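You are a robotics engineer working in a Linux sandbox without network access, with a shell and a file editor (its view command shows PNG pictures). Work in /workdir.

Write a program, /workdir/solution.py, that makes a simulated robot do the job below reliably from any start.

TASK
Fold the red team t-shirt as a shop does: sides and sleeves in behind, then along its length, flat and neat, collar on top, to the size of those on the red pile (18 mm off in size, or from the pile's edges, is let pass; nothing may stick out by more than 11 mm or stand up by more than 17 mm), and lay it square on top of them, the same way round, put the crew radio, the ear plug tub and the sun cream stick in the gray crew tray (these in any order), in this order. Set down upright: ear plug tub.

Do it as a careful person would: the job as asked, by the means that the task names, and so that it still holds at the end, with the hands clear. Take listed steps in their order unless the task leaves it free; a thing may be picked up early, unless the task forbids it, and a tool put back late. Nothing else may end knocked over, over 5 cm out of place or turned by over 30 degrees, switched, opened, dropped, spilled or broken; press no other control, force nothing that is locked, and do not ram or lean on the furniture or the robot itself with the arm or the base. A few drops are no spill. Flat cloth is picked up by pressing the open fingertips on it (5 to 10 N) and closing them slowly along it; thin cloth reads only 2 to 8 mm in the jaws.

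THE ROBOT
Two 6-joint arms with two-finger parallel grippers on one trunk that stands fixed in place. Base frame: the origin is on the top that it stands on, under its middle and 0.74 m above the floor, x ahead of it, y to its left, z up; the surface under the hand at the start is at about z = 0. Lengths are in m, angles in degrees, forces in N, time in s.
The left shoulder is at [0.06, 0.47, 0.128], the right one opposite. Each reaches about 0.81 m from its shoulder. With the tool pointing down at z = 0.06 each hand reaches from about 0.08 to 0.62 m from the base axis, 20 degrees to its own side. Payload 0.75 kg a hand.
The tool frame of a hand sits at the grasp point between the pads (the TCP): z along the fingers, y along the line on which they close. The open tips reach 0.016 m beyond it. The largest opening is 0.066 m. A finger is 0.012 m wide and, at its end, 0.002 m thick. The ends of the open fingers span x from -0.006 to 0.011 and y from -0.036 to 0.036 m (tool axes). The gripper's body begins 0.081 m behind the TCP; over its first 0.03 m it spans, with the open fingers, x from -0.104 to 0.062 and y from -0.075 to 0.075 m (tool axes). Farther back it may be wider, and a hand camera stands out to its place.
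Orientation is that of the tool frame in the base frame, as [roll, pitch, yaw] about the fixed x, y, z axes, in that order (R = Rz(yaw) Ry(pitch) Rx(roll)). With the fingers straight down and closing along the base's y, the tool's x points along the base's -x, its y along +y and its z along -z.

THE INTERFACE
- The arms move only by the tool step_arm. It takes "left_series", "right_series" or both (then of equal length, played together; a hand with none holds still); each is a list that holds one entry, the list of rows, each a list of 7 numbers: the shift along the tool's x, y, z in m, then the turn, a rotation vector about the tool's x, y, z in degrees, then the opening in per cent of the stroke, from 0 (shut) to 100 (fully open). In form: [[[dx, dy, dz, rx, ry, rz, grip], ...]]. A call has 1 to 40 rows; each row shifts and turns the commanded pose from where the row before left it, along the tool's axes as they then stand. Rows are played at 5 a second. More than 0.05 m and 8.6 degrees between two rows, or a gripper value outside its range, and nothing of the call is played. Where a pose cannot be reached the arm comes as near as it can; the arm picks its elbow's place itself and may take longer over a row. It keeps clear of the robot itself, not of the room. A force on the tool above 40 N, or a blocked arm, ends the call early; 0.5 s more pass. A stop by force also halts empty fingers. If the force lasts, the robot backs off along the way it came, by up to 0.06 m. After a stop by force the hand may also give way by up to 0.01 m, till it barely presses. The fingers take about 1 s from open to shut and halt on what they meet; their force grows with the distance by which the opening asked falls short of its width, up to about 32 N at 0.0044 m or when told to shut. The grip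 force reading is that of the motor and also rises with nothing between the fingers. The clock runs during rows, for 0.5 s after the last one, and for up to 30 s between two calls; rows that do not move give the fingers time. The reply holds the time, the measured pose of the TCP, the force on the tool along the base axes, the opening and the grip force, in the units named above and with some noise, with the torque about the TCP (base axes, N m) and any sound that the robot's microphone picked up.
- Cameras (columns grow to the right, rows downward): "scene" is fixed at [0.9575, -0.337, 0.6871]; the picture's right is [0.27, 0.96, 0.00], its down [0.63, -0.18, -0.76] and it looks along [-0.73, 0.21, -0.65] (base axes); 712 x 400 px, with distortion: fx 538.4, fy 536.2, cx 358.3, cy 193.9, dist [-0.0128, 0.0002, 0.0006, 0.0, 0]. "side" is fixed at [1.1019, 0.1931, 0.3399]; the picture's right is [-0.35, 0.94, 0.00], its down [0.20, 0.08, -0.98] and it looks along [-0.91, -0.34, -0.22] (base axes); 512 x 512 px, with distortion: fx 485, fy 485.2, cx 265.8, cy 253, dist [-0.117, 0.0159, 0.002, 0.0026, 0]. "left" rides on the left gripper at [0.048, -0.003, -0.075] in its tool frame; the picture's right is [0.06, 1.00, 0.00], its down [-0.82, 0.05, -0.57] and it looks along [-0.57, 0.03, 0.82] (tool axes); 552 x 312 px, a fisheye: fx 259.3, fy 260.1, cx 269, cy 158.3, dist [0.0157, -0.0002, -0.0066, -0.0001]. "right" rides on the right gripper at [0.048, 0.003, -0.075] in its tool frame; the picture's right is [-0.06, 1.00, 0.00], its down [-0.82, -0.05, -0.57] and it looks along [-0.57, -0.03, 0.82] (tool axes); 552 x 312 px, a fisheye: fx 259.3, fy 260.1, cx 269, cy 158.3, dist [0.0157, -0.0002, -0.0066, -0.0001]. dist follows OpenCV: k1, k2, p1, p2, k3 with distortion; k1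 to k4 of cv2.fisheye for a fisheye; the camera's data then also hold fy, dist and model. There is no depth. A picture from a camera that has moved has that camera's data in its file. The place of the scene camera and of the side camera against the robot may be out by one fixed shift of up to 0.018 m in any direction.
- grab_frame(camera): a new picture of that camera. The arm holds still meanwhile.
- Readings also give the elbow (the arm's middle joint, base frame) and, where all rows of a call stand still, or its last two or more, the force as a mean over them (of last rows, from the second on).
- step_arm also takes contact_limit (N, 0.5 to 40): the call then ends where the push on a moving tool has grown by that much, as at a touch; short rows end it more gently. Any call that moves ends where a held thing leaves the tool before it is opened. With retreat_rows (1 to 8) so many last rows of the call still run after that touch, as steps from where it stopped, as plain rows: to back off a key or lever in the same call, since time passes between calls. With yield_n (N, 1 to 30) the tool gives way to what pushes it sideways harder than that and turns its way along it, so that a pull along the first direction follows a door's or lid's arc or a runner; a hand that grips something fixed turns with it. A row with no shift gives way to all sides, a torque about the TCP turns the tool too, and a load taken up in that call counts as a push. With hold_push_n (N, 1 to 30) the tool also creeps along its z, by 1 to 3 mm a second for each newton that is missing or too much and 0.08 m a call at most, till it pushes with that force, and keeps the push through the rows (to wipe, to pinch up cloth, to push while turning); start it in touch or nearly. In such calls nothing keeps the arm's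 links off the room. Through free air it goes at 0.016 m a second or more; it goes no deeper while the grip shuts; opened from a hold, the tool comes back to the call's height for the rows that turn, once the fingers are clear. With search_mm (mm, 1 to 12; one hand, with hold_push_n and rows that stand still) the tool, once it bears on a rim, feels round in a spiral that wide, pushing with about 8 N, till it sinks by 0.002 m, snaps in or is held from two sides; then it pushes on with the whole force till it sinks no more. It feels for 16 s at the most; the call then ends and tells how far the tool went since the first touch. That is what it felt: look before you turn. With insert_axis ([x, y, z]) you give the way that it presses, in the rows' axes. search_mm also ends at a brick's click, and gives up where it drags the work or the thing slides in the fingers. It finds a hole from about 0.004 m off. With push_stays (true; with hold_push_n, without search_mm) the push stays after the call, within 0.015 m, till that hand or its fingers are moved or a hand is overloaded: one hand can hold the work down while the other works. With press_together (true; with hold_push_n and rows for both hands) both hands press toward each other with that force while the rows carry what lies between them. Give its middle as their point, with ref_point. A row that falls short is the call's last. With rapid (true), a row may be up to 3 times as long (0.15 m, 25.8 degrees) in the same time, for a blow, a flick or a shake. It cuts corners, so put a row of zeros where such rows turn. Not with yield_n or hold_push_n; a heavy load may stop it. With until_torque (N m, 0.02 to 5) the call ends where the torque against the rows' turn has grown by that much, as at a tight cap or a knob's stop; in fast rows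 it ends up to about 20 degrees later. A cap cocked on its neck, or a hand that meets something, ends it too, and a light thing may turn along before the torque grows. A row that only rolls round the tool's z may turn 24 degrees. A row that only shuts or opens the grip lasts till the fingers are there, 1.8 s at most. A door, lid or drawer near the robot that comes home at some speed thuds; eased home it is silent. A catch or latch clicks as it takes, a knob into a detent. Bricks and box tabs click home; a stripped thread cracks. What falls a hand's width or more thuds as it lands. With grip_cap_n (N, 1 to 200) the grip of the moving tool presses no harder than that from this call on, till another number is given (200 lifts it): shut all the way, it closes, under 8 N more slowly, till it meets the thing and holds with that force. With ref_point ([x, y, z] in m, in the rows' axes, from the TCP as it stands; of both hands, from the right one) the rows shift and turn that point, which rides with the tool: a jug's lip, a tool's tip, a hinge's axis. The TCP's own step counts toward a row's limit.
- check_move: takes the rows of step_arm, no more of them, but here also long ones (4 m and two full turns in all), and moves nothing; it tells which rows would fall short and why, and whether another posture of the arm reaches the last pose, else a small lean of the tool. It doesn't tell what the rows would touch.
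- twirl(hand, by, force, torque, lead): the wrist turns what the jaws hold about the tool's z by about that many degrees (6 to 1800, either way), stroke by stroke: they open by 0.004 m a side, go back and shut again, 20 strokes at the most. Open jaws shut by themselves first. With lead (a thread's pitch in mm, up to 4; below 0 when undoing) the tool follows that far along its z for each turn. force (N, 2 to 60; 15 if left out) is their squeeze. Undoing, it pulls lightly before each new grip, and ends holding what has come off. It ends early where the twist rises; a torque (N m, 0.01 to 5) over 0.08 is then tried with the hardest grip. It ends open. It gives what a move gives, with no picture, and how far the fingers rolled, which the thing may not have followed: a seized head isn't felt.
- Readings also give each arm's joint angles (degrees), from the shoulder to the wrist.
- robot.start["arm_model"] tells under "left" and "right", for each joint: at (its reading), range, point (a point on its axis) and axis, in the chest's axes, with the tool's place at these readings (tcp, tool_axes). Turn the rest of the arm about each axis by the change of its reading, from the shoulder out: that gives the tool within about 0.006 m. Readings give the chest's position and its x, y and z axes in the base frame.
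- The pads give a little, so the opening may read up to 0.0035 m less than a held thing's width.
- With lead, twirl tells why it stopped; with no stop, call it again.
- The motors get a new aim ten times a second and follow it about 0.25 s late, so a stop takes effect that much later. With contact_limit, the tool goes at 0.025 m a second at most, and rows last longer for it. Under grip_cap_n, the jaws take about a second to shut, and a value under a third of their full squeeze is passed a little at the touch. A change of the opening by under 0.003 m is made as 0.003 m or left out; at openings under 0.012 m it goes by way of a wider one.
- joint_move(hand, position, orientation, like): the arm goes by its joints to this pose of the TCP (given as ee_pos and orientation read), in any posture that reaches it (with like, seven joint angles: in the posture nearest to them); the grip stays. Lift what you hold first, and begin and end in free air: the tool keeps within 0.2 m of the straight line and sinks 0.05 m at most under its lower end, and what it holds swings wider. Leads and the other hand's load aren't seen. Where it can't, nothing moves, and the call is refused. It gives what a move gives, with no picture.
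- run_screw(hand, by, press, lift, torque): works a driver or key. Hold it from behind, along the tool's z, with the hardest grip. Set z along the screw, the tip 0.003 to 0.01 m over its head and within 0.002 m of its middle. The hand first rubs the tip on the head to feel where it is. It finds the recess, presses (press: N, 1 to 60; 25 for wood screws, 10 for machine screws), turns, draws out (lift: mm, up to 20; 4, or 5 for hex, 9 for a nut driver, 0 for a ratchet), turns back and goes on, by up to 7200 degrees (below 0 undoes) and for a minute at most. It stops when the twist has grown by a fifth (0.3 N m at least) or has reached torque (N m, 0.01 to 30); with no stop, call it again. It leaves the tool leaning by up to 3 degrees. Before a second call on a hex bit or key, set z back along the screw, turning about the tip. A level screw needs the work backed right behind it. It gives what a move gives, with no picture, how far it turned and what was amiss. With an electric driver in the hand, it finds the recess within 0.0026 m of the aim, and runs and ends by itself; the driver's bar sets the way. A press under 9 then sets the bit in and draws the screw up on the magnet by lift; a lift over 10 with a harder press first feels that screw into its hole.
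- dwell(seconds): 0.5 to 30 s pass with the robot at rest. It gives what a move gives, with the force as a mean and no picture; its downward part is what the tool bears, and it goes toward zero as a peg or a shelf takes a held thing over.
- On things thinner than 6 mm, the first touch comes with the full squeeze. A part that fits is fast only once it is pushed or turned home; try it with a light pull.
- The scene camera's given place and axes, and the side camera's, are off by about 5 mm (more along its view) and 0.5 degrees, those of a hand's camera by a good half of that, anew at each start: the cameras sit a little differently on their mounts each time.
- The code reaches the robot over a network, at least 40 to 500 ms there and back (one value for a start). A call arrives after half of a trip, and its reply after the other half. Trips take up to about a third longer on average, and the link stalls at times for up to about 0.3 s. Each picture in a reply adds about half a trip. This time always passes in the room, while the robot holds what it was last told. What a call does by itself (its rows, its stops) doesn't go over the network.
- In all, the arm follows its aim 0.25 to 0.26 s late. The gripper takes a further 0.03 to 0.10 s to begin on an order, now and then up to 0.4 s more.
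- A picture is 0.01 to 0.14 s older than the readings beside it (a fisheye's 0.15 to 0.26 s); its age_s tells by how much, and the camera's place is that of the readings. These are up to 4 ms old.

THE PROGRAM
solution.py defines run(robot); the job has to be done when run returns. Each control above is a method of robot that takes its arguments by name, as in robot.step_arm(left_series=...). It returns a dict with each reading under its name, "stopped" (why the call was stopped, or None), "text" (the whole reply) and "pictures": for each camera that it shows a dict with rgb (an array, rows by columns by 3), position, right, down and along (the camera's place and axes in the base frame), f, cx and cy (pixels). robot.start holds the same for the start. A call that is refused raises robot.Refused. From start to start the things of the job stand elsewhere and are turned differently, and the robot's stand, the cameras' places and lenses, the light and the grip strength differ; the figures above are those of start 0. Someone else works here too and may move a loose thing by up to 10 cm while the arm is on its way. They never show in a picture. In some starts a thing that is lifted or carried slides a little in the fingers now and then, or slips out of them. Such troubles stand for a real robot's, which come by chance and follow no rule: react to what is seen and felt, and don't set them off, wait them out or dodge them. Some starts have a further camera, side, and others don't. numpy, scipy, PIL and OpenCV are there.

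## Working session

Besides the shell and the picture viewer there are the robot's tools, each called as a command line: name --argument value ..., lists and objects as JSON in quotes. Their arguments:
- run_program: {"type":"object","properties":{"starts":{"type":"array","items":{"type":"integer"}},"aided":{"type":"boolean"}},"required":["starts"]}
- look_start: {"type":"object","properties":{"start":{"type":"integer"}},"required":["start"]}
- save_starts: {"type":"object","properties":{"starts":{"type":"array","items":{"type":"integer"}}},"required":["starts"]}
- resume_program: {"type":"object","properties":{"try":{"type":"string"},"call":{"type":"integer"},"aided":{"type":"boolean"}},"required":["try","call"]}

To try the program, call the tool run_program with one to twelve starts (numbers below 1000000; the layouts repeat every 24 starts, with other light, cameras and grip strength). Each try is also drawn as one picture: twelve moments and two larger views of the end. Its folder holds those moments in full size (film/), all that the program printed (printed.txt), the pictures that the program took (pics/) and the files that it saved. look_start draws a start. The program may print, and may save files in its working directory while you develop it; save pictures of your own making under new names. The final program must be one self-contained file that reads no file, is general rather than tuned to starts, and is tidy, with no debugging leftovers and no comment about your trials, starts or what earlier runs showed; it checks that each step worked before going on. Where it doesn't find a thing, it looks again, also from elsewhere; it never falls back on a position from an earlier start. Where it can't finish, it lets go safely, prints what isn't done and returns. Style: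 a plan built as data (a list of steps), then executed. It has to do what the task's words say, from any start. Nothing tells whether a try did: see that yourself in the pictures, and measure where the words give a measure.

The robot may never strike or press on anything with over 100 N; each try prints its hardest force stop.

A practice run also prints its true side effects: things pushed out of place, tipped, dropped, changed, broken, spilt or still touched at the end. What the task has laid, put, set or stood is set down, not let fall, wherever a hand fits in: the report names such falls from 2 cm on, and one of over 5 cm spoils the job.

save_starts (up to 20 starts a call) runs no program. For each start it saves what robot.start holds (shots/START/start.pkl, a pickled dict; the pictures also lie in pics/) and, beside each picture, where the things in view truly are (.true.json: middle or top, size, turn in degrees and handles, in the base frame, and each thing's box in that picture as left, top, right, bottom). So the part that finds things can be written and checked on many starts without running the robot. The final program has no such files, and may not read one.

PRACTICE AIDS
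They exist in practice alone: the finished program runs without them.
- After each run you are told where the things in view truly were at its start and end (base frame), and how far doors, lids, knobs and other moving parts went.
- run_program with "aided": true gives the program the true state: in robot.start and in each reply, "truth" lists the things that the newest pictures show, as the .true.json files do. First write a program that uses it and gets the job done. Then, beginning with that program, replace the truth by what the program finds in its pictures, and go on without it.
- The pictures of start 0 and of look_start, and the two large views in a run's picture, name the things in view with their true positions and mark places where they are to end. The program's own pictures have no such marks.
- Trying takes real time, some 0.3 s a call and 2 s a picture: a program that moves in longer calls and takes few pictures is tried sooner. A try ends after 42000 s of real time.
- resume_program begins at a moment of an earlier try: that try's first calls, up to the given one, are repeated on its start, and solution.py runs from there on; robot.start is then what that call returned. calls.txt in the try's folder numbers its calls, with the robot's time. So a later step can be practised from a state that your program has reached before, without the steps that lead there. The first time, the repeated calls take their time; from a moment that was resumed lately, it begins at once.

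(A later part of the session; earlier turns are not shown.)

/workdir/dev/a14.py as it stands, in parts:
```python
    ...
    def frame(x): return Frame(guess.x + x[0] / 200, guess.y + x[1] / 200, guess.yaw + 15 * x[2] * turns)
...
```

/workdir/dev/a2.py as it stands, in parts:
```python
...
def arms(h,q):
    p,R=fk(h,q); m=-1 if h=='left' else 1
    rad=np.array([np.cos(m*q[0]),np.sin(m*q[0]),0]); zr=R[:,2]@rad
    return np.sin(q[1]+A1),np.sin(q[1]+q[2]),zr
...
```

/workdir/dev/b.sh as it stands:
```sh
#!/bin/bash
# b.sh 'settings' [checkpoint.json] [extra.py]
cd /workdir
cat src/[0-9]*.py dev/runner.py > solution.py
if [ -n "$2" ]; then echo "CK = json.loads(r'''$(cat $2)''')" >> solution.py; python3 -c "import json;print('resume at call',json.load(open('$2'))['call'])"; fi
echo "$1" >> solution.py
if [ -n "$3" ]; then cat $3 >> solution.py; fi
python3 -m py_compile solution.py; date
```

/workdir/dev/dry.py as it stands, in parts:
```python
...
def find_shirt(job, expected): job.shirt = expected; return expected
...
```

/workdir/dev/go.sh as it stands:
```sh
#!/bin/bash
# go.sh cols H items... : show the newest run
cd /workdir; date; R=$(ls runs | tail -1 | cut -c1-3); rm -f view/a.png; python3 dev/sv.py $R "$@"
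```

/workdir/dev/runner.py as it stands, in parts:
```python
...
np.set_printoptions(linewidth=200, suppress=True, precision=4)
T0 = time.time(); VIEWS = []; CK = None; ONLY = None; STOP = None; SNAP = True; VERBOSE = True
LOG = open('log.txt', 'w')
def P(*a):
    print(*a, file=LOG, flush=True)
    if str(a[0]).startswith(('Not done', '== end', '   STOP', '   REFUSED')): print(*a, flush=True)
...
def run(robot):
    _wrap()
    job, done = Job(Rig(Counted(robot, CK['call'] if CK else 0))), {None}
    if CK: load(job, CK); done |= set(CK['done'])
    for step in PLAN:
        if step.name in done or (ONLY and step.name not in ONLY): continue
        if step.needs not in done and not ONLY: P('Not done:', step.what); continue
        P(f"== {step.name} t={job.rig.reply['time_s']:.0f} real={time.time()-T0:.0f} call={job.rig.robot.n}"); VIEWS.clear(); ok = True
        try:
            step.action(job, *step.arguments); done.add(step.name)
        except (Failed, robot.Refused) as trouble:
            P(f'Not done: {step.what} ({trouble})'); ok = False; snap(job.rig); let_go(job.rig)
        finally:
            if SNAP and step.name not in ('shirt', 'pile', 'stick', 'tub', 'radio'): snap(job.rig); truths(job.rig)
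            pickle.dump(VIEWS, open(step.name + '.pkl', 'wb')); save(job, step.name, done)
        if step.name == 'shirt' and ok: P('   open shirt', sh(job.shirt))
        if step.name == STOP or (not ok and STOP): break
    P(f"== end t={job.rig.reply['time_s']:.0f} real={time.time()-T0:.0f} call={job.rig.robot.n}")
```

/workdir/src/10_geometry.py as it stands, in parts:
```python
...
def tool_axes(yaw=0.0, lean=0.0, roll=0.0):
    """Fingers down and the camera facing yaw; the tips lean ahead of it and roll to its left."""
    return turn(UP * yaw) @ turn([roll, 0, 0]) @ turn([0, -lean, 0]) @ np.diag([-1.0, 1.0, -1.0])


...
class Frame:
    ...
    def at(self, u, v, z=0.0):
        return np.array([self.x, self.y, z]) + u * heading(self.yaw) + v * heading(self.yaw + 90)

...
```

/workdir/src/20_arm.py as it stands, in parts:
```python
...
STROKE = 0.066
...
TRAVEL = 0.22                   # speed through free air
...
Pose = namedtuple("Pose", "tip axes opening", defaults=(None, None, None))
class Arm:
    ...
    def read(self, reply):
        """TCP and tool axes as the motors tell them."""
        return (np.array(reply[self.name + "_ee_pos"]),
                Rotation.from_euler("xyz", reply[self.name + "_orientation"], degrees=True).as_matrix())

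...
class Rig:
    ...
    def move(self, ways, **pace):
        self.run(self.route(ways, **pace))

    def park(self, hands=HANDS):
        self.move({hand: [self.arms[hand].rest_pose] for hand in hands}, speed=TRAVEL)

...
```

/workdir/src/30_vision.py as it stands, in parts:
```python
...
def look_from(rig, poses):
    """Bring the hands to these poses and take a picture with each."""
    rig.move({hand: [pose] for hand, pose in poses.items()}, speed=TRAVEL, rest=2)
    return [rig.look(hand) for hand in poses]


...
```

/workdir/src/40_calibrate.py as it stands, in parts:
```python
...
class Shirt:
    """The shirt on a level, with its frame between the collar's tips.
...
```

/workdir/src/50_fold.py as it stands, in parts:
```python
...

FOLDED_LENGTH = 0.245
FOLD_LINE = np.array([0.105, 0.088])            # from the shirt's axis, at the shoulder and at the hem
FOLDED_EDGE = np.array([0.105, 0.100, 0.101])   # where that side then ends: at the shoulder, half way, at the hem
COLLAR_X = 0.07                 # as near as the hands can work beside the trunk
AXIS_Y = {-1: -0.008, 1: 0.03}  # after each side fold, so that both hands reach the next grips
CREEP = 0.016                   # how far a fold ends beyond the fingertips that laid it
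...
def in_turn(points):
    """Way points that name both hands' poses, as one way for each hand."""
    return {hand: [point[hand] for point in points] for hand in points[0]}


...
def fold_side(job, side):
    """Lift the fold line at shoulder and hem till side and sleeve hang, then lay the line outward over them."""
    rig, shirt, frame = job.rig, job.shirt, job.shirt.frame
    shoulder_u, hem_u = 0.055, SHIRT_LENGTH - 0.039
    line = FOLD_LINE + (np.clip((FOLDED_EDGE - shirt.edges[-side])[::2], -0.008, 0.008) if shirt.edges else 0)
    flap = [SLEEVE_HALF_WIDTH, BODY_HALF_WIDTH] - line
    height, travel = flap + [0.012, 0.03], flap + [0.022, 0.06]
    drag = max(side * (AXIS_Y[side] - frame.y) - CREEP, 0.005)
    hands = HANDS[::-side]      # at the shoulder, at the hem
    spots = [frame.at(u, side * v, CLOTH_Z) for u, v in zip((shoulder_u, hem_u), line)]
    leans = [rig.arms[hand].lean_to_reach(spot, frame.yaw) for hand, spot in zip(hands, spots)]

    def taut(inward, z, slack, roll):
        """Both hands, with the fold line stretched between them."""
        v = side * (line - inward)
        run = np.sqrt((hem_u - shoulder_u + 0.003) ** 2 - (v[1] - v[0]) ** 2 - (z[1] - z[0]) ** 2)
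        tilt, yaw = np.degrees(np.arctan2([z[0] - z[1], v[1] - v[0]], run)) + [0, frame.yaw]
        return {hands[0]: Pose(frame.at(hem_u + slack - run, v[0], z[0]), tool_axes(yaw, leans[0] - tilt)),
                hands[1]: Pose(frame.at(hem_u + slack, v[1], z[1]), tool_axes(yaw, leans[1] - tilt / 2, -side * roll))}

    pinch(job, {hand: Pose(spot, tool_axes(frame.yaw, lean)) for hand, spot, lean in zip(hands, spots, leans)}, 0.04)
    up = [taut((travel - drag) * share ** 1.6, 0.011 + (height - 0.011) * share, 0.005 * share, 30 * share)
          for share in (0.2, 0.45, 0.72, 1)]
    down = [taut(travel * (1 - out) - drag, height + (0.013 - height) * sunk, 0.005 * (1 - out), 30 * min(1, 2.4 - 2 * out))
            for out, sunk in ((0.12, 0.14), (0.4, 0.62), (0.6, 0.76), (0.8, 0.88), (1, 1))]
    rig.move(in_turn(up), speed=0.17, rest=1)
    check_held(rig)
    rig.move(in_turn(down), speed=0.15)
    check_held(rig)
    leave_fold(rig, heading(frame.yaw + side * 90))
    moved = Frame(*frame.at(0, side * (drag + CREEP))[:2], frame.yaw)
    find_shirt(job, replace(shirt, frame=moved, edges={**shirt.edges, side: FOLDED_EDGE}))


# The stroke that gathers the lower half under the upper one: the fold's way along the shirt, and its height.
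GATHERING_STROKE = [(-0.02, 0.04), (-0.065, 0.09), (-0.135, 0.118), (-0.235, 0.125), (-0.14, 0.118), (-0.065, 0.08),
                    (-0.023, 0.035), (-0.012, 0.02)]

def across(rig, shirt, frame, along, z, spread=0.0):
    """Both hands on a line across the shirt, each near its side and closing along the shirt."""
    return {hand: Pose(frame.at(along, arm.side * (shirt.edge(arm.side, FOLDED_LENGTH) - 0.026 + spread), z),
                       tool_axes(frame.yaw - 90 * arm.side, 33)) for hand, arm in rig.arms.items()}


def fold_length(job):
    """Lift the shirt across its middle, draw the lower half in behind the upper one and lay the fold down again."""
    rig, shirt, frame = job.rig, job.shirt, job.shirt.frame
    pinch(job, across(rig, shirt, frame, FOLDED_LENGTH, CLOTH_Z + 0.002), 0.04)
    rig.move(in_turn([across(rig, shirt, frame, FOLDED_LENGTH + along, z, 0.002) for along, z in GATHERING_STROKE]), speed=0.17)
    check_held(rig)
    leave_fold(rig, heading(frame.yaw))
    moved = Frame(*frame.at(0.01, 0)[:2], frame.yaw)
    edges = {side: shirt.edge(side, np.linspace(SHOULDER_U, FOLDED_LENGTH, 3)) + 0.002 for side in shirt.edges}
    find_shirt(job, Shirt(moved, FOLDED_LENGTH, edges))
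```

resume_program --try "045_start105" --call 56 --aided true

```text
start 105: the program ran to its end; ended at 251 s after 99 calls; force stops 0; side effects: te pile was pushed out of place; picture: runs/047_start105/film.png
truly, at the start (base frame, m): red team t-shirt middle [0.371, 0.1, 0.002], its own corners (two of the hem, then the upper outer ends) [[0.631, -0.082, 0.002], [0.631, 0.282, 0.003], [0.244, 0.374, 0.003], [0.244, -0.174, 0.003]], the middle of its top edge [0.147, 0.1, 0.002], 100% lying open; crew radio middle [0.572, -0.193, 0.015], turned 92.0 degrees; gray crew tray top [0.385, -0.3, 0.004], turned 90.0 degrees; ear plug tub middle [0.528, -0.337, 0.023], turned 80.0 degrees; sun cream stick middle [0.548, -0.406, 0.035], turned 70.0 degrees; gray crew tray middle [0.385, -0.3, 0.015], turned 90.0 degrees
truly, at the end (base frame, m): red team t-shirt middle [0.462, 0.03, 0.053], its own corners (two of the hem, then the upper outer ends) [[0.329, 0.005, 0.033], [0.327, 0.056, 0.033], [0.435, -0.007, 0.06], [0.408, 0.015, 0.051]], the middle of its top edge [0.368, 0.049, 0.051], 28% lying open; crew radio middle [0.572, -0.193, 0.015], turned 92.0 degrees; gray crew tray top [0.385, -0.3, 0.004], turned 90.0 degrees; ear plug tub middle [0.528, -0.337, 0.023], turned 80.0 degrees; sun cream stick middle [0.548, -0.406, 0.035], turned 70.0 degrees; gray crew tray middle [0.385, -0.3, 0.015], turned 90.0 degrees
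Not done: lay the shirt square on the pile (the shirt does not lie square on the pile)
== end t=251 real=747 call=155
```

```bash
cd /workdir && cat > dev/lg.sh <<'E'
#!/bin/bash
# compact log of a run folder (default newest)
cd /workdir; D=${1:-runs/$(ls runs | tail -1)}
grep -v "TRUE \(crew\|ear\|sun\|gray\)\|push_pile\|shirt guess\|draw_near" $D/log.txt | cut -c1-170 | sed '/== stick/q' | awk '/^== /{s=$2} !(/TRUE folded/ && s!="lay" && s!="return" && s!="fetch") && !(/TRUE shirt/ && s=="fetch")'
E
chmod +x dev/lg.sh; dev/lg.sh; sed -i 's/p=it.split(.:.); vs=pickle.load/p=it.split(":")\n    if not os.path.exists(f"{d}\/{p[0]}.pkl"): continue\n    vs=pickle.load/; s/if i>=len(vs): continue/if i>=len(vs) or i<-len(vs): continue/' dev/sv.py; B=0.03,0.68,-0.3,0.62 CR=0.05 dev/go.sh 4 280 right:2,3 left:2,3 length:2,3 lay:4,-2,-1 return:-3,-2,-1
```

```text
== right t=74 real=63 call=56
   shirt fit   (76,99,-0.7) len 502 skew 0  misfit 0.3 seen 0.50 [view 1]
   pinch #60 t=79.7 l [130, -9, 25] e[-1, -2, 0] F[0, -2, 2] w40.0 | r [541, 4, 28] e[1, -1, 3] F[1, 2, 2] w40.0
   pinch #61 t=84.7 l [130, -6, 10] e[-1, 1, -1] F[0, 0, -6] w3.3 | r [541, 5, 12] e[0, 0, 1] F[0, 1, -4] w2.9
   fold_side #62 t=87.3 l [142, 105, 191] e[1, 1, -1] F[3, -9, 2] w3.3 | r [545, 69, 123] e[-1, 0, -1] F[12, 17, 0] w2.9
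   fold_side #63 t=90.6 l [128, -97, 13] e[1, 0, 0] F[-1, 15, 0] w3.3 | r [538, -84, 14] e[-2, 1, 1] F[6, 7, -3] w2.6
   shirt fit   (71,-4,-1.0) len 504 skew -4 -1:[110, 91, 84] misfit 0.8 seen 0.80 [view 3]
   TRUE shirt corners [[566, 174, 3], [179, 269, 2], [103, -115, 11], [561, -95, 9]] own [[557, -8, 2], [566, 174, 3], [179, 269, 2], [158, -5, 1]] neck [87, -6, 2] top 0
== left t=100 real=199 call=70
   shirt fit   (72,-6,-0.4) len 501 skew -1 -1:[122, 93, 92] misfit 1.1 seen 0.67 [view 1]
   pinch #74 t=105.8 r [125, 96, 28] e[-3, 0, 3] F[1, 1, 4] w39.6 | l [537, 84, 26] e[0, 0, 1] F[2, -1, 3] w40.0
   pinch #75 t=110.8 r [125, 97, 13] e[-2, 1, 2] F[1, 2, -3] w3.3 | l [536, 84, 10] e[-1, 0, -1] F[1, -2, -4] w3.1
   fold_side #76 t=113.7 r [139, -95, 197] e[1, -1, 0] F[3, 8, 2] w3.1 | l [539, -44, 115] e[-1, -1, -1] F[-12, 10, -2] w3.1
   fold_side #77 t=116.8 r [127, 112, 13] e[3, -2, 0] F[0, 3, 1] w3.1 | l [536, 103, 13] e[-1, 1, 0] F[-9, 6, -1] w3.1
   shirt fit   (80,25,-0.0) len 491 skew -2 -1:[103, 95, 94] 1:[105, 92, 95] misfit 0.9 seen 0.98 [view 3]
   TRUE shirt corners [[561, 123, 11], [101, 128, 15], [99, -74, 9], [561, -66, 4]] own [[561, 13, 2], [562, 53, 1], [163, -27, 8], [163, 26, 1]] neck [91, 29, 2] top 0.0
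== length t=126 real=327 call=84
   shirt fit   (80,31,-1.2) len 492 skew -1 -1:[99, 92, 95] 1:[97, 96, 93] misfit 0.3 seen 0.25 [view 1]
   pinch #88 t=130.1 l [323, 92, 26] e[-2, -1, -1] F[2, 0, 3] w39.6 | r [325, -44, 29] e[0, 1, 2] F[1, 2, 3] w40.0
   pinch #89 t=134.3 l [323, 91, 14] e[-1, -2, 1] F[0, -1, -6] w5.9 | r [325, -45, 15] e[0, 0, 2] F[1, 3, -4] w2.6
   fold_lengt #90 t=138.6 l [309, 92, 21] e[-4, -2, 1] F[-5, 3, 2] w5.9 | r [310, -46, 23] e[-3, 1, 3] F[-4, -5, 2] w2.6
   shirt fit   (94,21,1.5) len 227 skew 7 -1:[109, 93, 92] 1:[107, 96, 91] misfit 1.1 seen 0.98 [view 3]
   TRUE shirt corners [[317, 119, 17], [114, 124, 15], [116, -85, 5], [303, -68, 17]] own [[282, 18, 2], [276, 53, 1], [176, -32, 18], [184, 16, 1]] neck [105, 25, 2] top
== fetch t=148 real=491 call=97
   pile guess (370,525,-17.3) fit (370,525,-17.3) misfit 1.1 seen 0.94 [view 0]
   pile guess (364,376,4.7) fit (365,373,4.7) misfit 0.6 seen 0.95 [view 1]
   pile guess (374,312,5.9) fit (362,306,4.3) misfit 0.6 seen 0.92 [view 2]
   pile guess (465,317,5.5) fit (463,312,4.2) misfit 0.7 seen 0.93 [view 3]
   pile guess (465,162,4.0) fit (464,157,3.3) misfit 0.9 seen 0.85 [view 4]
   pile guess (464,30,1.5) fit (464,27,-0.1) misfit 1.0 seen 0.82 [view 5]
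   TRUE folded team t-shirt [456, 32, 31] 91.0 0
   TRUE folded team t-shirt [454, 30, 10] 90.0 0
== lay t=219 real=567 call=132
   shirt fit   (94,21,1.5) len 226 skew 7 -1:[109, 93, 92] 1:[107, 97, 91] misfit 1.0 seen 0.87 [view 1]
   shirt fit   (93,31,-2.9) len 229 skew 2 -1:[108, 86, 88] 1:[102, 98, 82] misfit 0.8 seen 0.37 [view 3]
   pinch #139 t=226.4 l [305, 89, 29] e[1, -2, 0] F[1, -1, 4] w39.8 | r [306, -39, 30] e[-2, 0, 1] F[0, 1, 3] w40.0
   pinch #140 t=230.7 l [304, 89, 18] e[-1, -2, 3] F[-1, -2, -4] w5.5 | r [308, -37, 18] e[1, 3, 3] F[0, 1, -4] w4.4
   lay_on_pil #141 t=235.3 l [564, 92, 63] e[-2, -1, 3] F[-12, 6, 0] w3.3 | r [562, -37, 63] e[-3, 5, 3] F[-12, -7, 0] w4.2
   shirt fit   (322,28,2.4) len 250 skew 9 -1:[106, 106, 105] 1:[95, 129, 93] misfit 1.3 seen 0.60 [view 4]
Not done: lay the shirt square on the pile (the shirt does not lie square on the pile)
   TRUE shirt corners [[569, 123, 59], [334, 119, 19], [331, -70, 37], [562, -67, 54]] own [[329, 5, 33], [327, 56, 33], [435, -7, 60], [408, 15, 51]] neck [368, 49, 51] 
== end t=251 real=747 call=155
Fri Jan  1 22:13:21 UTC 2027
```

View /workdir/view/a.png

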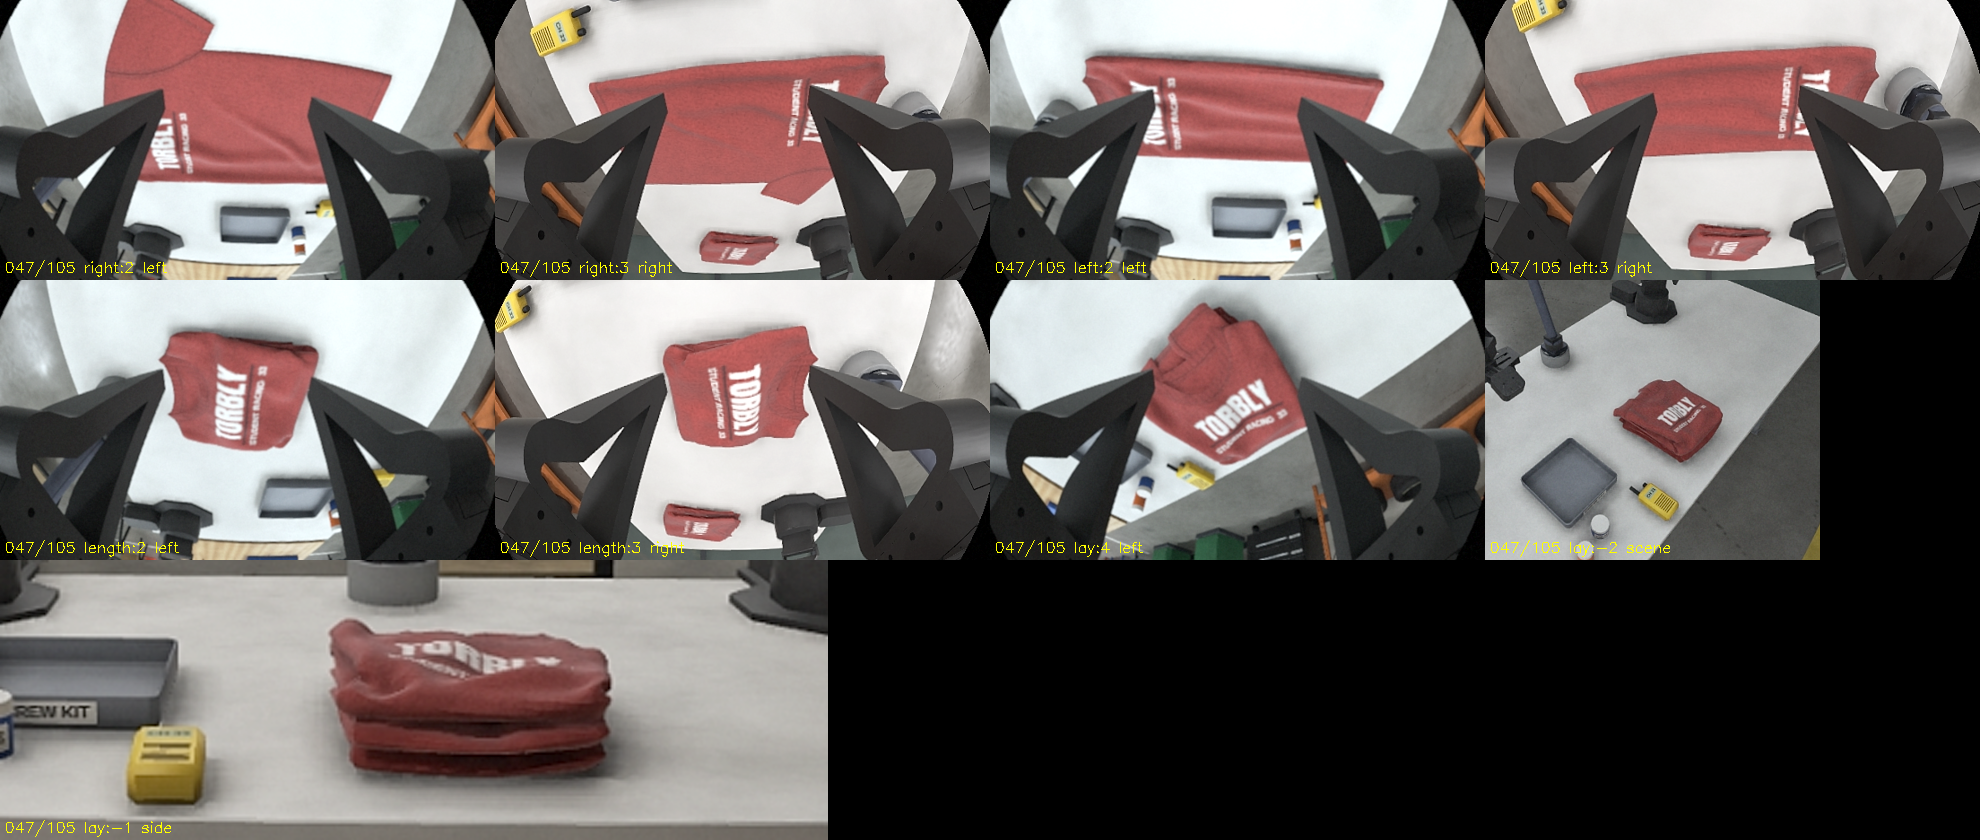

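```bash
cd /workdir; grep "TRUE shirt" runs/047_start105/log.txt | cut -c1-220; B=0.05,0.62,-0.16,0.2 CR=0.07 python3 dev/sv.py 047 4 400 right:4,5 left:4,5 length:0,1,4,5 lay:2,3,4,5
```

```text
   TRUE shirt corners [[566, 174, 3], [179, 269, 2], [103, -115, 11], [561, -95, 9]] own [[557, -8, 2], [566, 174, 3], [179, 269, 2], [158, -5, 1]] neck [87, -6, 2] top 0.021
   TRUE shirt corners [[561, 123, 11], [101, 128, 15], [99, -74, 9], [561, -66, 4]] own [[561, 13, 2], [562, 53, 1], [163, -27, 8], [163, 26, 1]] neck [91, 29, 2] top 0.025
   TRUE shirt corners [[317, 119, 17], [114, 124, 15], [116, -85, 5], [303, -68, 17]] own [[282, 18, 2], [276, 53, 1], [176, -32, 18], [184, 16, 1]] neck [105, 25, 2] top 0.048
   TRUE shirt corners [[317, 119, 17], [114, 124, 15], [116, -85, 5], [303, -68, 17]] own [[282, 18, 2], [276, 53, 1], [176, -32, 18], [184, 16, 1]] neck [105, 25, 2] top 0.048
   TRUE shirt corners [[569, 123, 59], [334, 119, 19], [331, -70, 37], [562, -67, 54]] own [[329, 5, 33], [327, 56, 33], [435, -7, 60], [408, 15, 51]] neck [368, 49, 51] top 0.08
```

View /workdir/view/a.png

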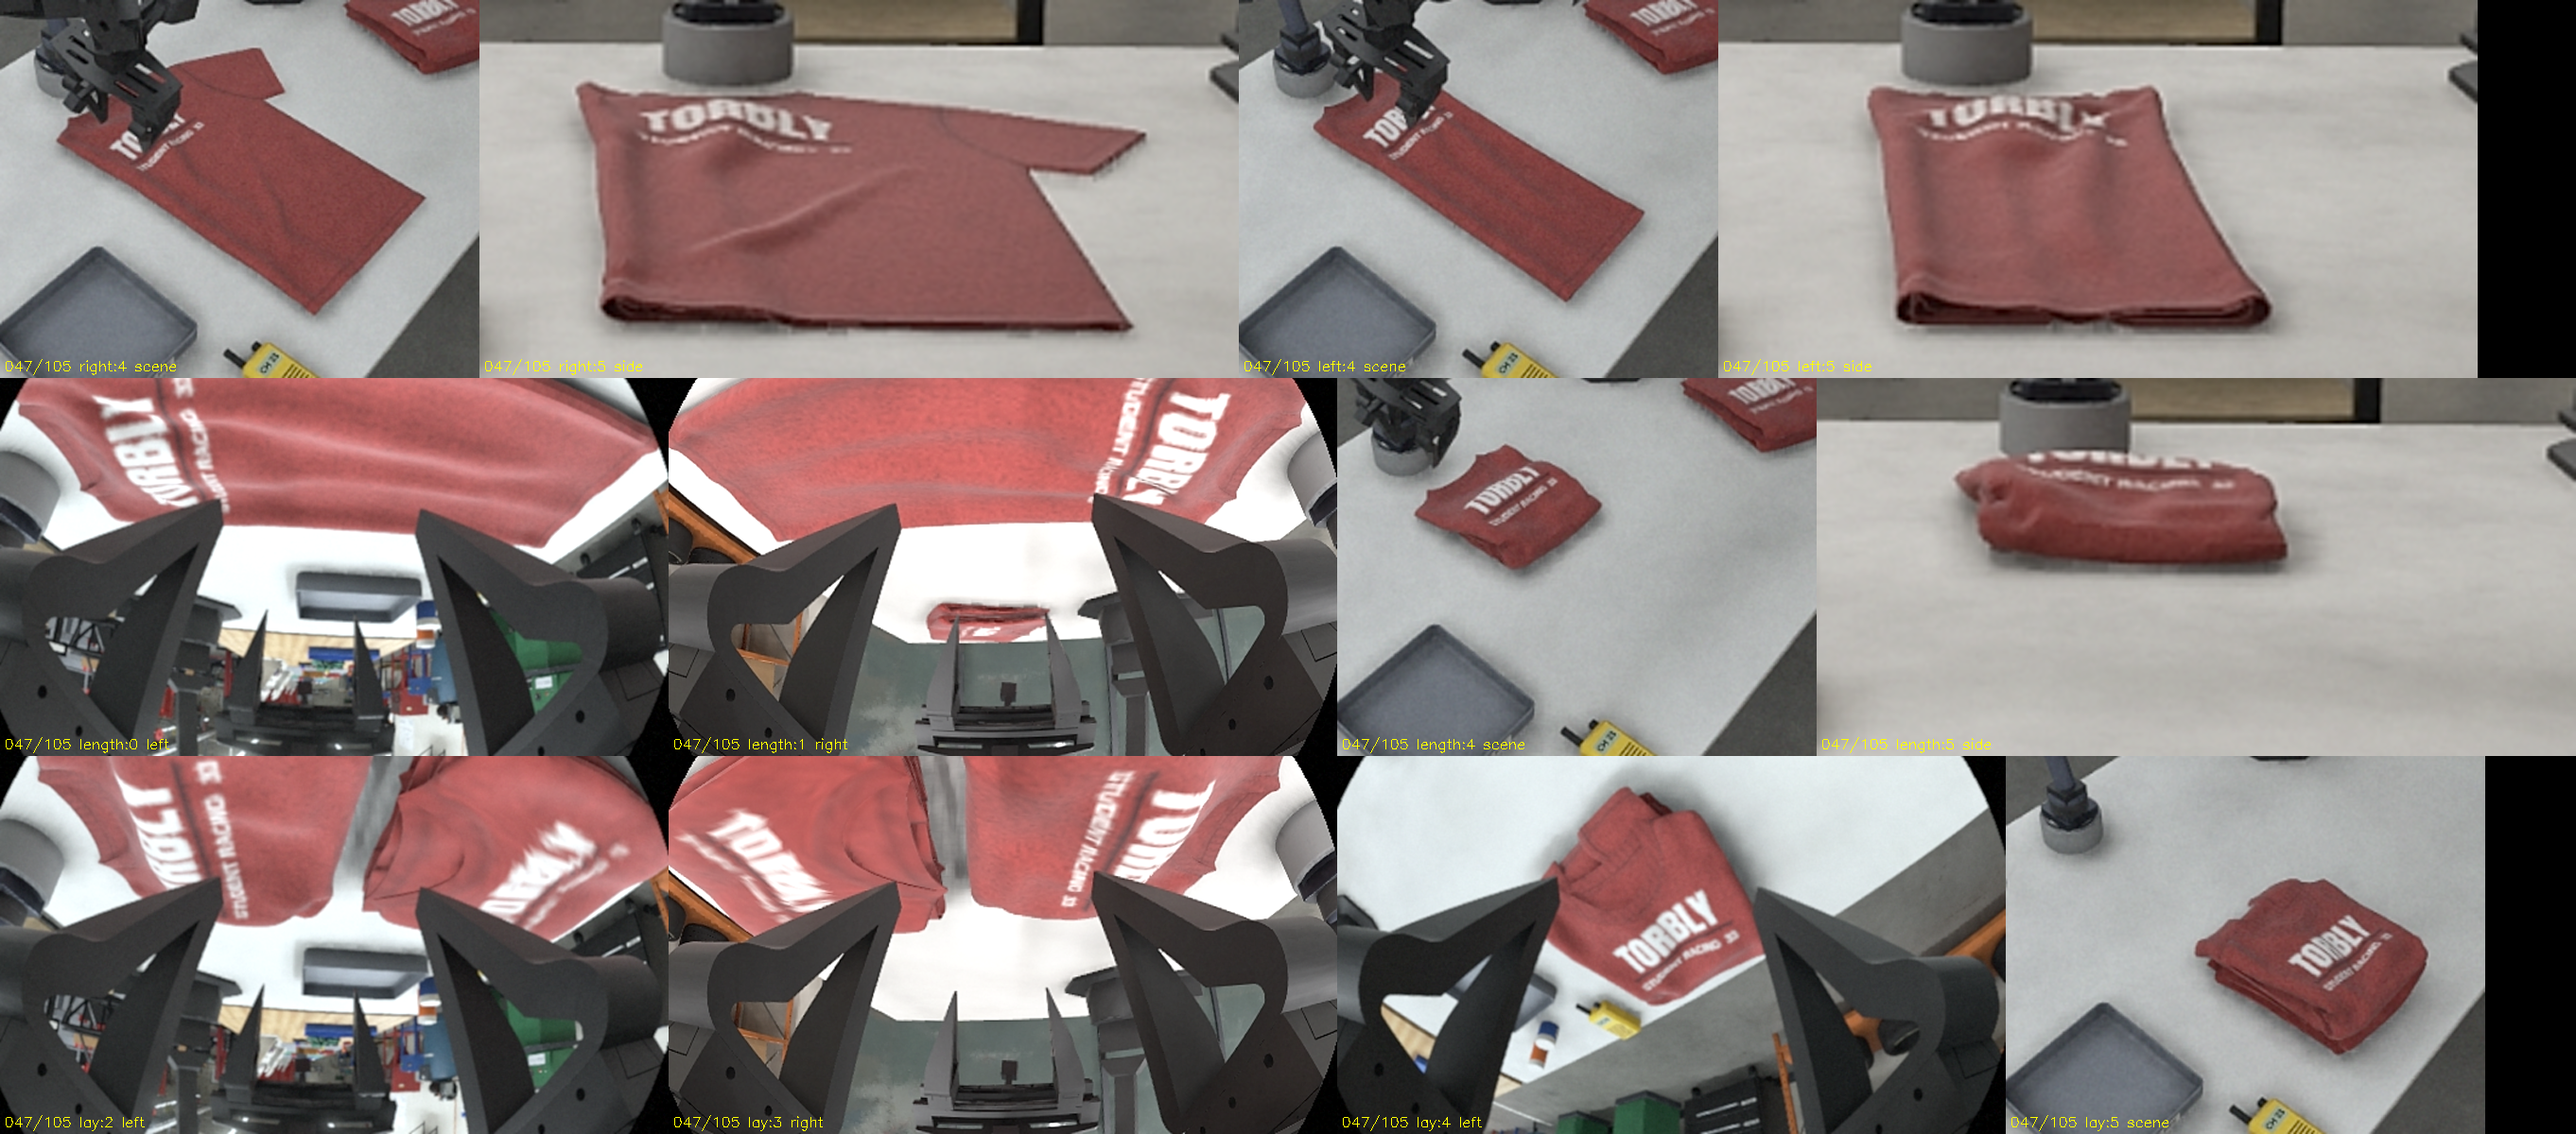

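```bash
cd /workdir
python3 - <<'E'
p='src/50_fold.py'; s=open(p).read()
s=s.replace("FOLDED_LENGTH = 0.245","FOLDED_LENGTH = 0.257")
s=s.replace("np.array([0.105, 0.088])","np.array([0.107, 0.101])").replace("np.array([0.105, 0.100, 0.101])","np.array([0.107, 0.100, 0.100])")
s=s.replace('''    height, travel = flap + [0.012, 0.03], flap + [0.022, 0.06]
    drag = max(side * (AXIS_Y[side] - frame.y) - CREEP, 0.005)
''','''    drag = max(side * (AXIS_Y[side] - frame.y) - CREEP, 0.005)
    height, travel = flap + [0.012, 0.03], flap + [0.022, 0.06 - min(drag, 0.04)]
''')
s=s.replace('(travel - drag) * share','travel * share').replace('travel * (1 - out) - drag','travel * (1 - out)')
s=s.replace("run = np.sqrt((hem_u - shoulder_u + 0.003) ** 2","run = np.sqrt((hem_u - shoulder_u + 0.003 - 0.6 * slack) ** 2")
s=s.replace("rig.move(in_turn(down), speed=0.15)","rig.move(in_turn(down + [taut(-drag, np.full(2, 0.013), 0, 12)]), speed=0.15)")
s=s.replace("FOLDED_LENGTH) - 0.026 + spread","FOLDED_LENGTH) - 0.02 + spread")
s=s.replace("CLOTH_Z + 0.002), 0.04)","CLOTH_Z), 0.05)")
s=s.replace('''(-0.023, 0.035), (-0.012, 0.02)]''','''(-0.028, 0.035), (-0.017, 0.02)]''').replace("[(-0.02, 0.04), (-0.065, 0.09)","[(-0.025, 0.04), (-0.07, 0.09)")
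s=s.replace("find_shirt(job, Shirt(moved, FOLDED_LENGTH, edges))","find_shirt(job, Shirt(moved, FOLDED_LENGTH - 0.01, edges))")
open(p,'w').write(s)
E
cat >> dev/runner.py <<'E'
def sides(job, near=True):
    """low views of the shirt from both sides and from the collar end"""
    rig, s = job.rig, job.shirt; f = s.frame; z = s.level + 0.035
    mid = min(s.length, 0.3) / 2
    try:
        look_from(rig, {h: Pose(f.at(mid, a.side * 0.22, z + 0.12), tool_axes(f.yaw - 90 * a.side, 0), STROKE) for h, a in rig.arms.items()})
        look_from(rig, {h: Pose(f.at(mid, a.side * 0.19, z + 0.03), tool_axes(f.yaw - 90 * a.side, 25), STROKE) for h, a in rig.arms.items()})
        rig.move({h: [Pose(f.at(mid, a.side * 0.22, z + 0.14))] for h, a in rig.arms.items()}, speed=TRAVEL)
        rig.park()
        if s.level:
            look_from(rig, {'left': Pose(f.at(-0.10, 0, z + 0.1), tool_axes(f.yaw, 0), STROKE)})
            look_from(rig, {'left': Pose(f.at(-0.09, 0, z + 0.03), tool_axes(f.yaw, 22), STROKE)})
            rig.move({'left': [Pose(f.at(-0.09, 0, z + 0.15))]}, speed=TRAVEL); rig.park(['left'])
    except Failed as e: P('   sides failed', e)
E
python3 - <<'E'
p='/workdir/dev/runner.py'; s=open(p).read()
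s=s.replace("            if SNAP and step.name not in","            if step.name in SIDES and job.shirt: sides(job)\n            if SNAP and step.name not in")
s=s.replace("SNAP = True; VERBOSE = True","SNAP = True; VERBOSE = True; SIDES = ('length', 'lay')")
open(p,'w').write(s)
E
sed -i 's/cut -c1-170/cut -c1-190/' dev/lg.sh
python3 dev/dry.py 0 9 2 | cut -c1-200 | grep -v "^  "; dev/b.sh "STOP='tray'" runs/045_start105/ck_near.json
```

```text
0 x0 0.077 y 0.10 pile(0.330,0.530,27) pkg(0.087,0.030); 
9 x0 0.127 y 0.10 pile(0.370,0.530,-18) pkg(0.080,0.030); 
2 x0 0.077 y 0.00 pile(0.406,0.400,-1) pkg(0.087,0.030); 
resume at call 56
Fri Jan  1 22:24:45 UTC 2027
```

resume_program --try "045_start105" --call 56 --aided true

```text
start 105: the program ran to its end; ended at 288 s after 121 calls; force stops 0; side effects: te pile was pushed out of place; picture: runs/048_start105/film.png
truly, at the start (base frame, m): red team t-shirt middle [0.371, 0.1, 0.002], its own corners (two of the hem, then the upper outer ends) [[0.631, -0.082, 0.002], [0.631, 0.282, 0.003], [0.244, 0.374, 0.003], [0.244, -0.174, 0.003]], the middle of its top edge [0.147, 0.1, 0.002], 100% lying open; crew radio middle [0.572, -0.193, 0.015], turned 92.0 degrees; gray crew tray top [0.385, -0.3, 0.004], turned 90.0 degrees; ear plug tub middle [0.528, -0.337, 0.023], turned 80.0 degrees; sun cream stick middle [0.548, -0.406, 0.035], turned 70.0 degrees; gray crew tray middle [0.385, -0.3, 0.015], turned 90.0 degrees
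truly, at the end (base frame, m): red team t-shirt middle [0.465, 0.002, 0.051], its own corners (two of the hem, then the upper outer ends) [[0.351, -0.108, 0.046], [0.35, 0.088, 0.05], [0.416, -0.039, 0.051], [0.427, 0.042, 0.047]], the middle of its top edge [0.345, 0.003, 0.05], 31% lying open; crew radio middle [0.572, -0.193, 0.015], turned 92.0 degrees; gray crew tray top [0.385, -0.3, 0.004], turned 90.0 degrees; ear plug tub middle [0.528, -0.337, 0.023], turned 80.0 degrees; sun cream stick middle [0.548, -0.406, 0.035], turned 70.0 degrees; gray crew tray middle [0.385, -0.3, 0.015], turned 90.0 degrees
Not done: lay the shirt square on the pile (the shirt does not lie square on the pile)
== end t=287 real=850 call=177
```

```bash
cd /workdir && dev/lg.sh; B=0.05,0.62,-0.16,0.2 CR=0.07 dev/go.sh 4 300 right:5 left:4,5 length:4,5,6,7,-1 lay:-8,-7,-6,-5,-4,-3,-2,-1
```

```text
== right t=74 real=1 call=56
   shirt fit   (76,99,-0.7) len 502 skew 0  misfit 0.2 seen 0.55 [view 1]
   pinch #60 t=79.7 l [130, -11, 25] e[-1, -2, 0] F[0, -2, 2] w40.0 | r [542, -9, 27] e[1, -2, 2] F[2, 2, 2] w40.0
   pinch #61 t=93.3 l [130, -9, 11] e[-1, 0, 0] F[1, -4, -4] w4.4 | r [539, -7, 10] e[-1, 1, -1] F[1, 2, -4] w3.1
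   fold_side #62 t=96.1 l [156, 191, 191] e[-1, 0, 0] F[3, -7, 2] w4.4 | r [545, 94, 107] e[-2, 0, -4] F[-3, -4, 0] w3.1
   fold_side #63 t=99.7 l [129, -99, 13] e[2, 1, 0] F[-1, 14, 0] w4.4 | r [541, -96, 15] e[2, 2, 2] F[7, 8, -3] w3.1
   shirt fit   (72,-5,-0.7) len 502 skew -2 -1:[110, 98, 96] misfit 0.9 seen 0.81 [view 3]
   TRUE shirt corners [[566, 175, 5], [179, 268, 2], [109, -115, 3], [557, -107, 19]] own [[553, -92, 2], [566, 175, 5], [179, 268, 2], [165, 37, 1]] neck [86, -7, 2] top 0.021
== left t=109 real=234 call=70
   shirt fit   (73,-6,-0.4) len 499 skew 3 -1:[124, 102, 110] misfit 0.8 seen 0.66 [view 1]
   pinch #74 t=114.9 r [126, 98, 27] e[-2, 0, 2] F[1, 1, 4] w40.0 | l [536, 96, 21] e[-2, 2, -4] F[-12, 11, -1] w39.8
   pinch #75 t=119.7 r [127, 99, 10] e[-1, 1, -1] F[1, 3, -4] w3.1 | l [536, 94, 10] e[-1, 0, -1] F[4, -4, -4] w3.5
   fold_side #76 t=122.5 r [150, -107, 194] e[1, -1, 0] F[4, 8, 2] w3.1 | l [539, -26, 110] e[-2, -1, 3] F[-4, 2, -3] w3.3
   fold_side #77 t=125.7 r [127, 115, 14] e[2, -2, 1] F[-2, -15, -1] w3.1 | l [535, 111, 15] e[-3, -2, 2] F[11, -9, -3] w3.3
   shirt fit   (76,27,-1.2) len 488 skew 2 -1:[107, 104, 109] 1:[109, 100, 111] misfit 1.4 seen 0.88 [view 3]
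   TRUE shirt corners [[106, 137, 16], [102, -76, 1], [543, -100, 10], [557, 123, 22]] own [[549, -84, 2], [556, 81, 1], [164, -21, 6], [172, 69, 1]] neck [87, 35, 2] top 0.025
== length t=135 real=429 call=84
   shirt fit   (74,39,-2.7) len 483 skew -11 -1:[119, 76, 123] 1:[101, 112, 105] misfit 0.8 seen 0.14 [view 1]
   pinch #88 t=139.1 l [333, 101, 26] e[-2, 0, 1] F[2, 0, 3] w49.5 | r [332, -61, 27] e[1, 1, 2] F[1, 2, 3] w49.9
   pinch #89 t=144.3 l [333, 100, 12] e[-2, -1, 1] F[0, 0, -6] w6.6 | r [330, -61, 12] e[-2, 1, 1] F[0, 2, -4] w4.4
   fold_lengt #90 t=148.7 l [313, 103, 21] e[-5, -1, 1] F[-5, 3, 2] w6.6 | r [314, -64, 20] e[-1, 1, 0] F[-4, -5, 2] w4.4
   shirt fit   (91,33,-4.7) len 243 skew -10 -1:[94, 119, 99] 1:[99, 108, 105] misfit 1.7 seen 0.96 [view 3]
   look_from #99 t=162.3 l [226, 212, 67] e[-2, 0, 2] F[1, -1, 4] w66.0 | r [194, -167, 65] e[-2, 0, 0] F[0, 0, 3] w65.8
   TRUE shirt corners [[121, 131, 17], [116, -78, 1], [328, -76, 12], [325, 117, 16]] own [[279, -84, 1], [273, 86, 1], [179, -25, 5], [192, 63, 8]] neck [101, 30, 2] top 0.046
== fetch t=167 real=585 call=105
   pile guess (370,525,-17.3) fit (370,525,-17.3) misfit 1.0 seen 0.94 [view 0]
   pile guess (363,376,2.7) fit (360,372,1.0) misfit 0.6 seen 0.94 [view 1]
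   pile guess (367,291,0.3) fit (359,287,-1.7) misfit 0.7 seen 0.93 [view 2]
   pile guess (507,287,-0.7) fit (504,283,-1.7) misfit 0.8 seen 0.96 [view 3]
   pile guess (492,133,-1.7) fit (488,131,-3.4) misfit 1.0 seen 0.92 [view 4]
   pile guess (477,1,-4.5) fit (472,-2,-6.0) misfit 1.2 seen 0.65 [view 5]
== lay t=235 real=647 call=140
   shirt fit   (91,33,-4.9) len 244 skew -11 -1:[92, 120, 98] 1:[99, 107, 105] misfit 2.1 seen 0.85 [view 1]
   shirt fit   (89,27,-3.4) len 247 skew -8 -1:[98, 120, 99] 1:[103, 110, 104] misfit 0.5 seen 0.37 [view 3]
   pinch #147 t=243.7 l [326, 97, 29] e[-1, -1, 0] F[1, -1, 3] w40.0 | r [311, -64, 31] e[-2, 0, 2] F[1, 1, 4] w39.6
   pinch #148 t=247.7 l [326, 97, 15] e[-1, 0, 0] F[2, -3, -4] w2.4 | r [314, -62, 19] e[1, 2, 4] F[2, 2, -4] w3.3
   lay_on_pil #149 t=252.3 l [579, 73, 58] e[-4, 0, -2] F[-9, 4, 2] w2.4 | r [562, -88, 63] e[-3, 4, 3] F[-10, -4, 0] w3.3
   shirt fit   (333,10,-3.2) len 243 skew -2 -1:[125, 110, 99] 1:[123, 113, 98] misfit 0.4 seen 0.68 [view 4]
Not done: lay the shirt square on the pile (the shirt does not lie square on the pile)
   TRUE shirt corners [[362, 130, 37], [357, -117, 42], [573, -100, 46], [581, 98, 48]] own [[351, -108, 46], [350, 88, 50], [416, -39, 51], [427, 42, 47]] neck [345, 3, 50] top 0.073
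== end t=287 real=850 call=177
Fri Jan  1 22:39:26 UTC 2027
```

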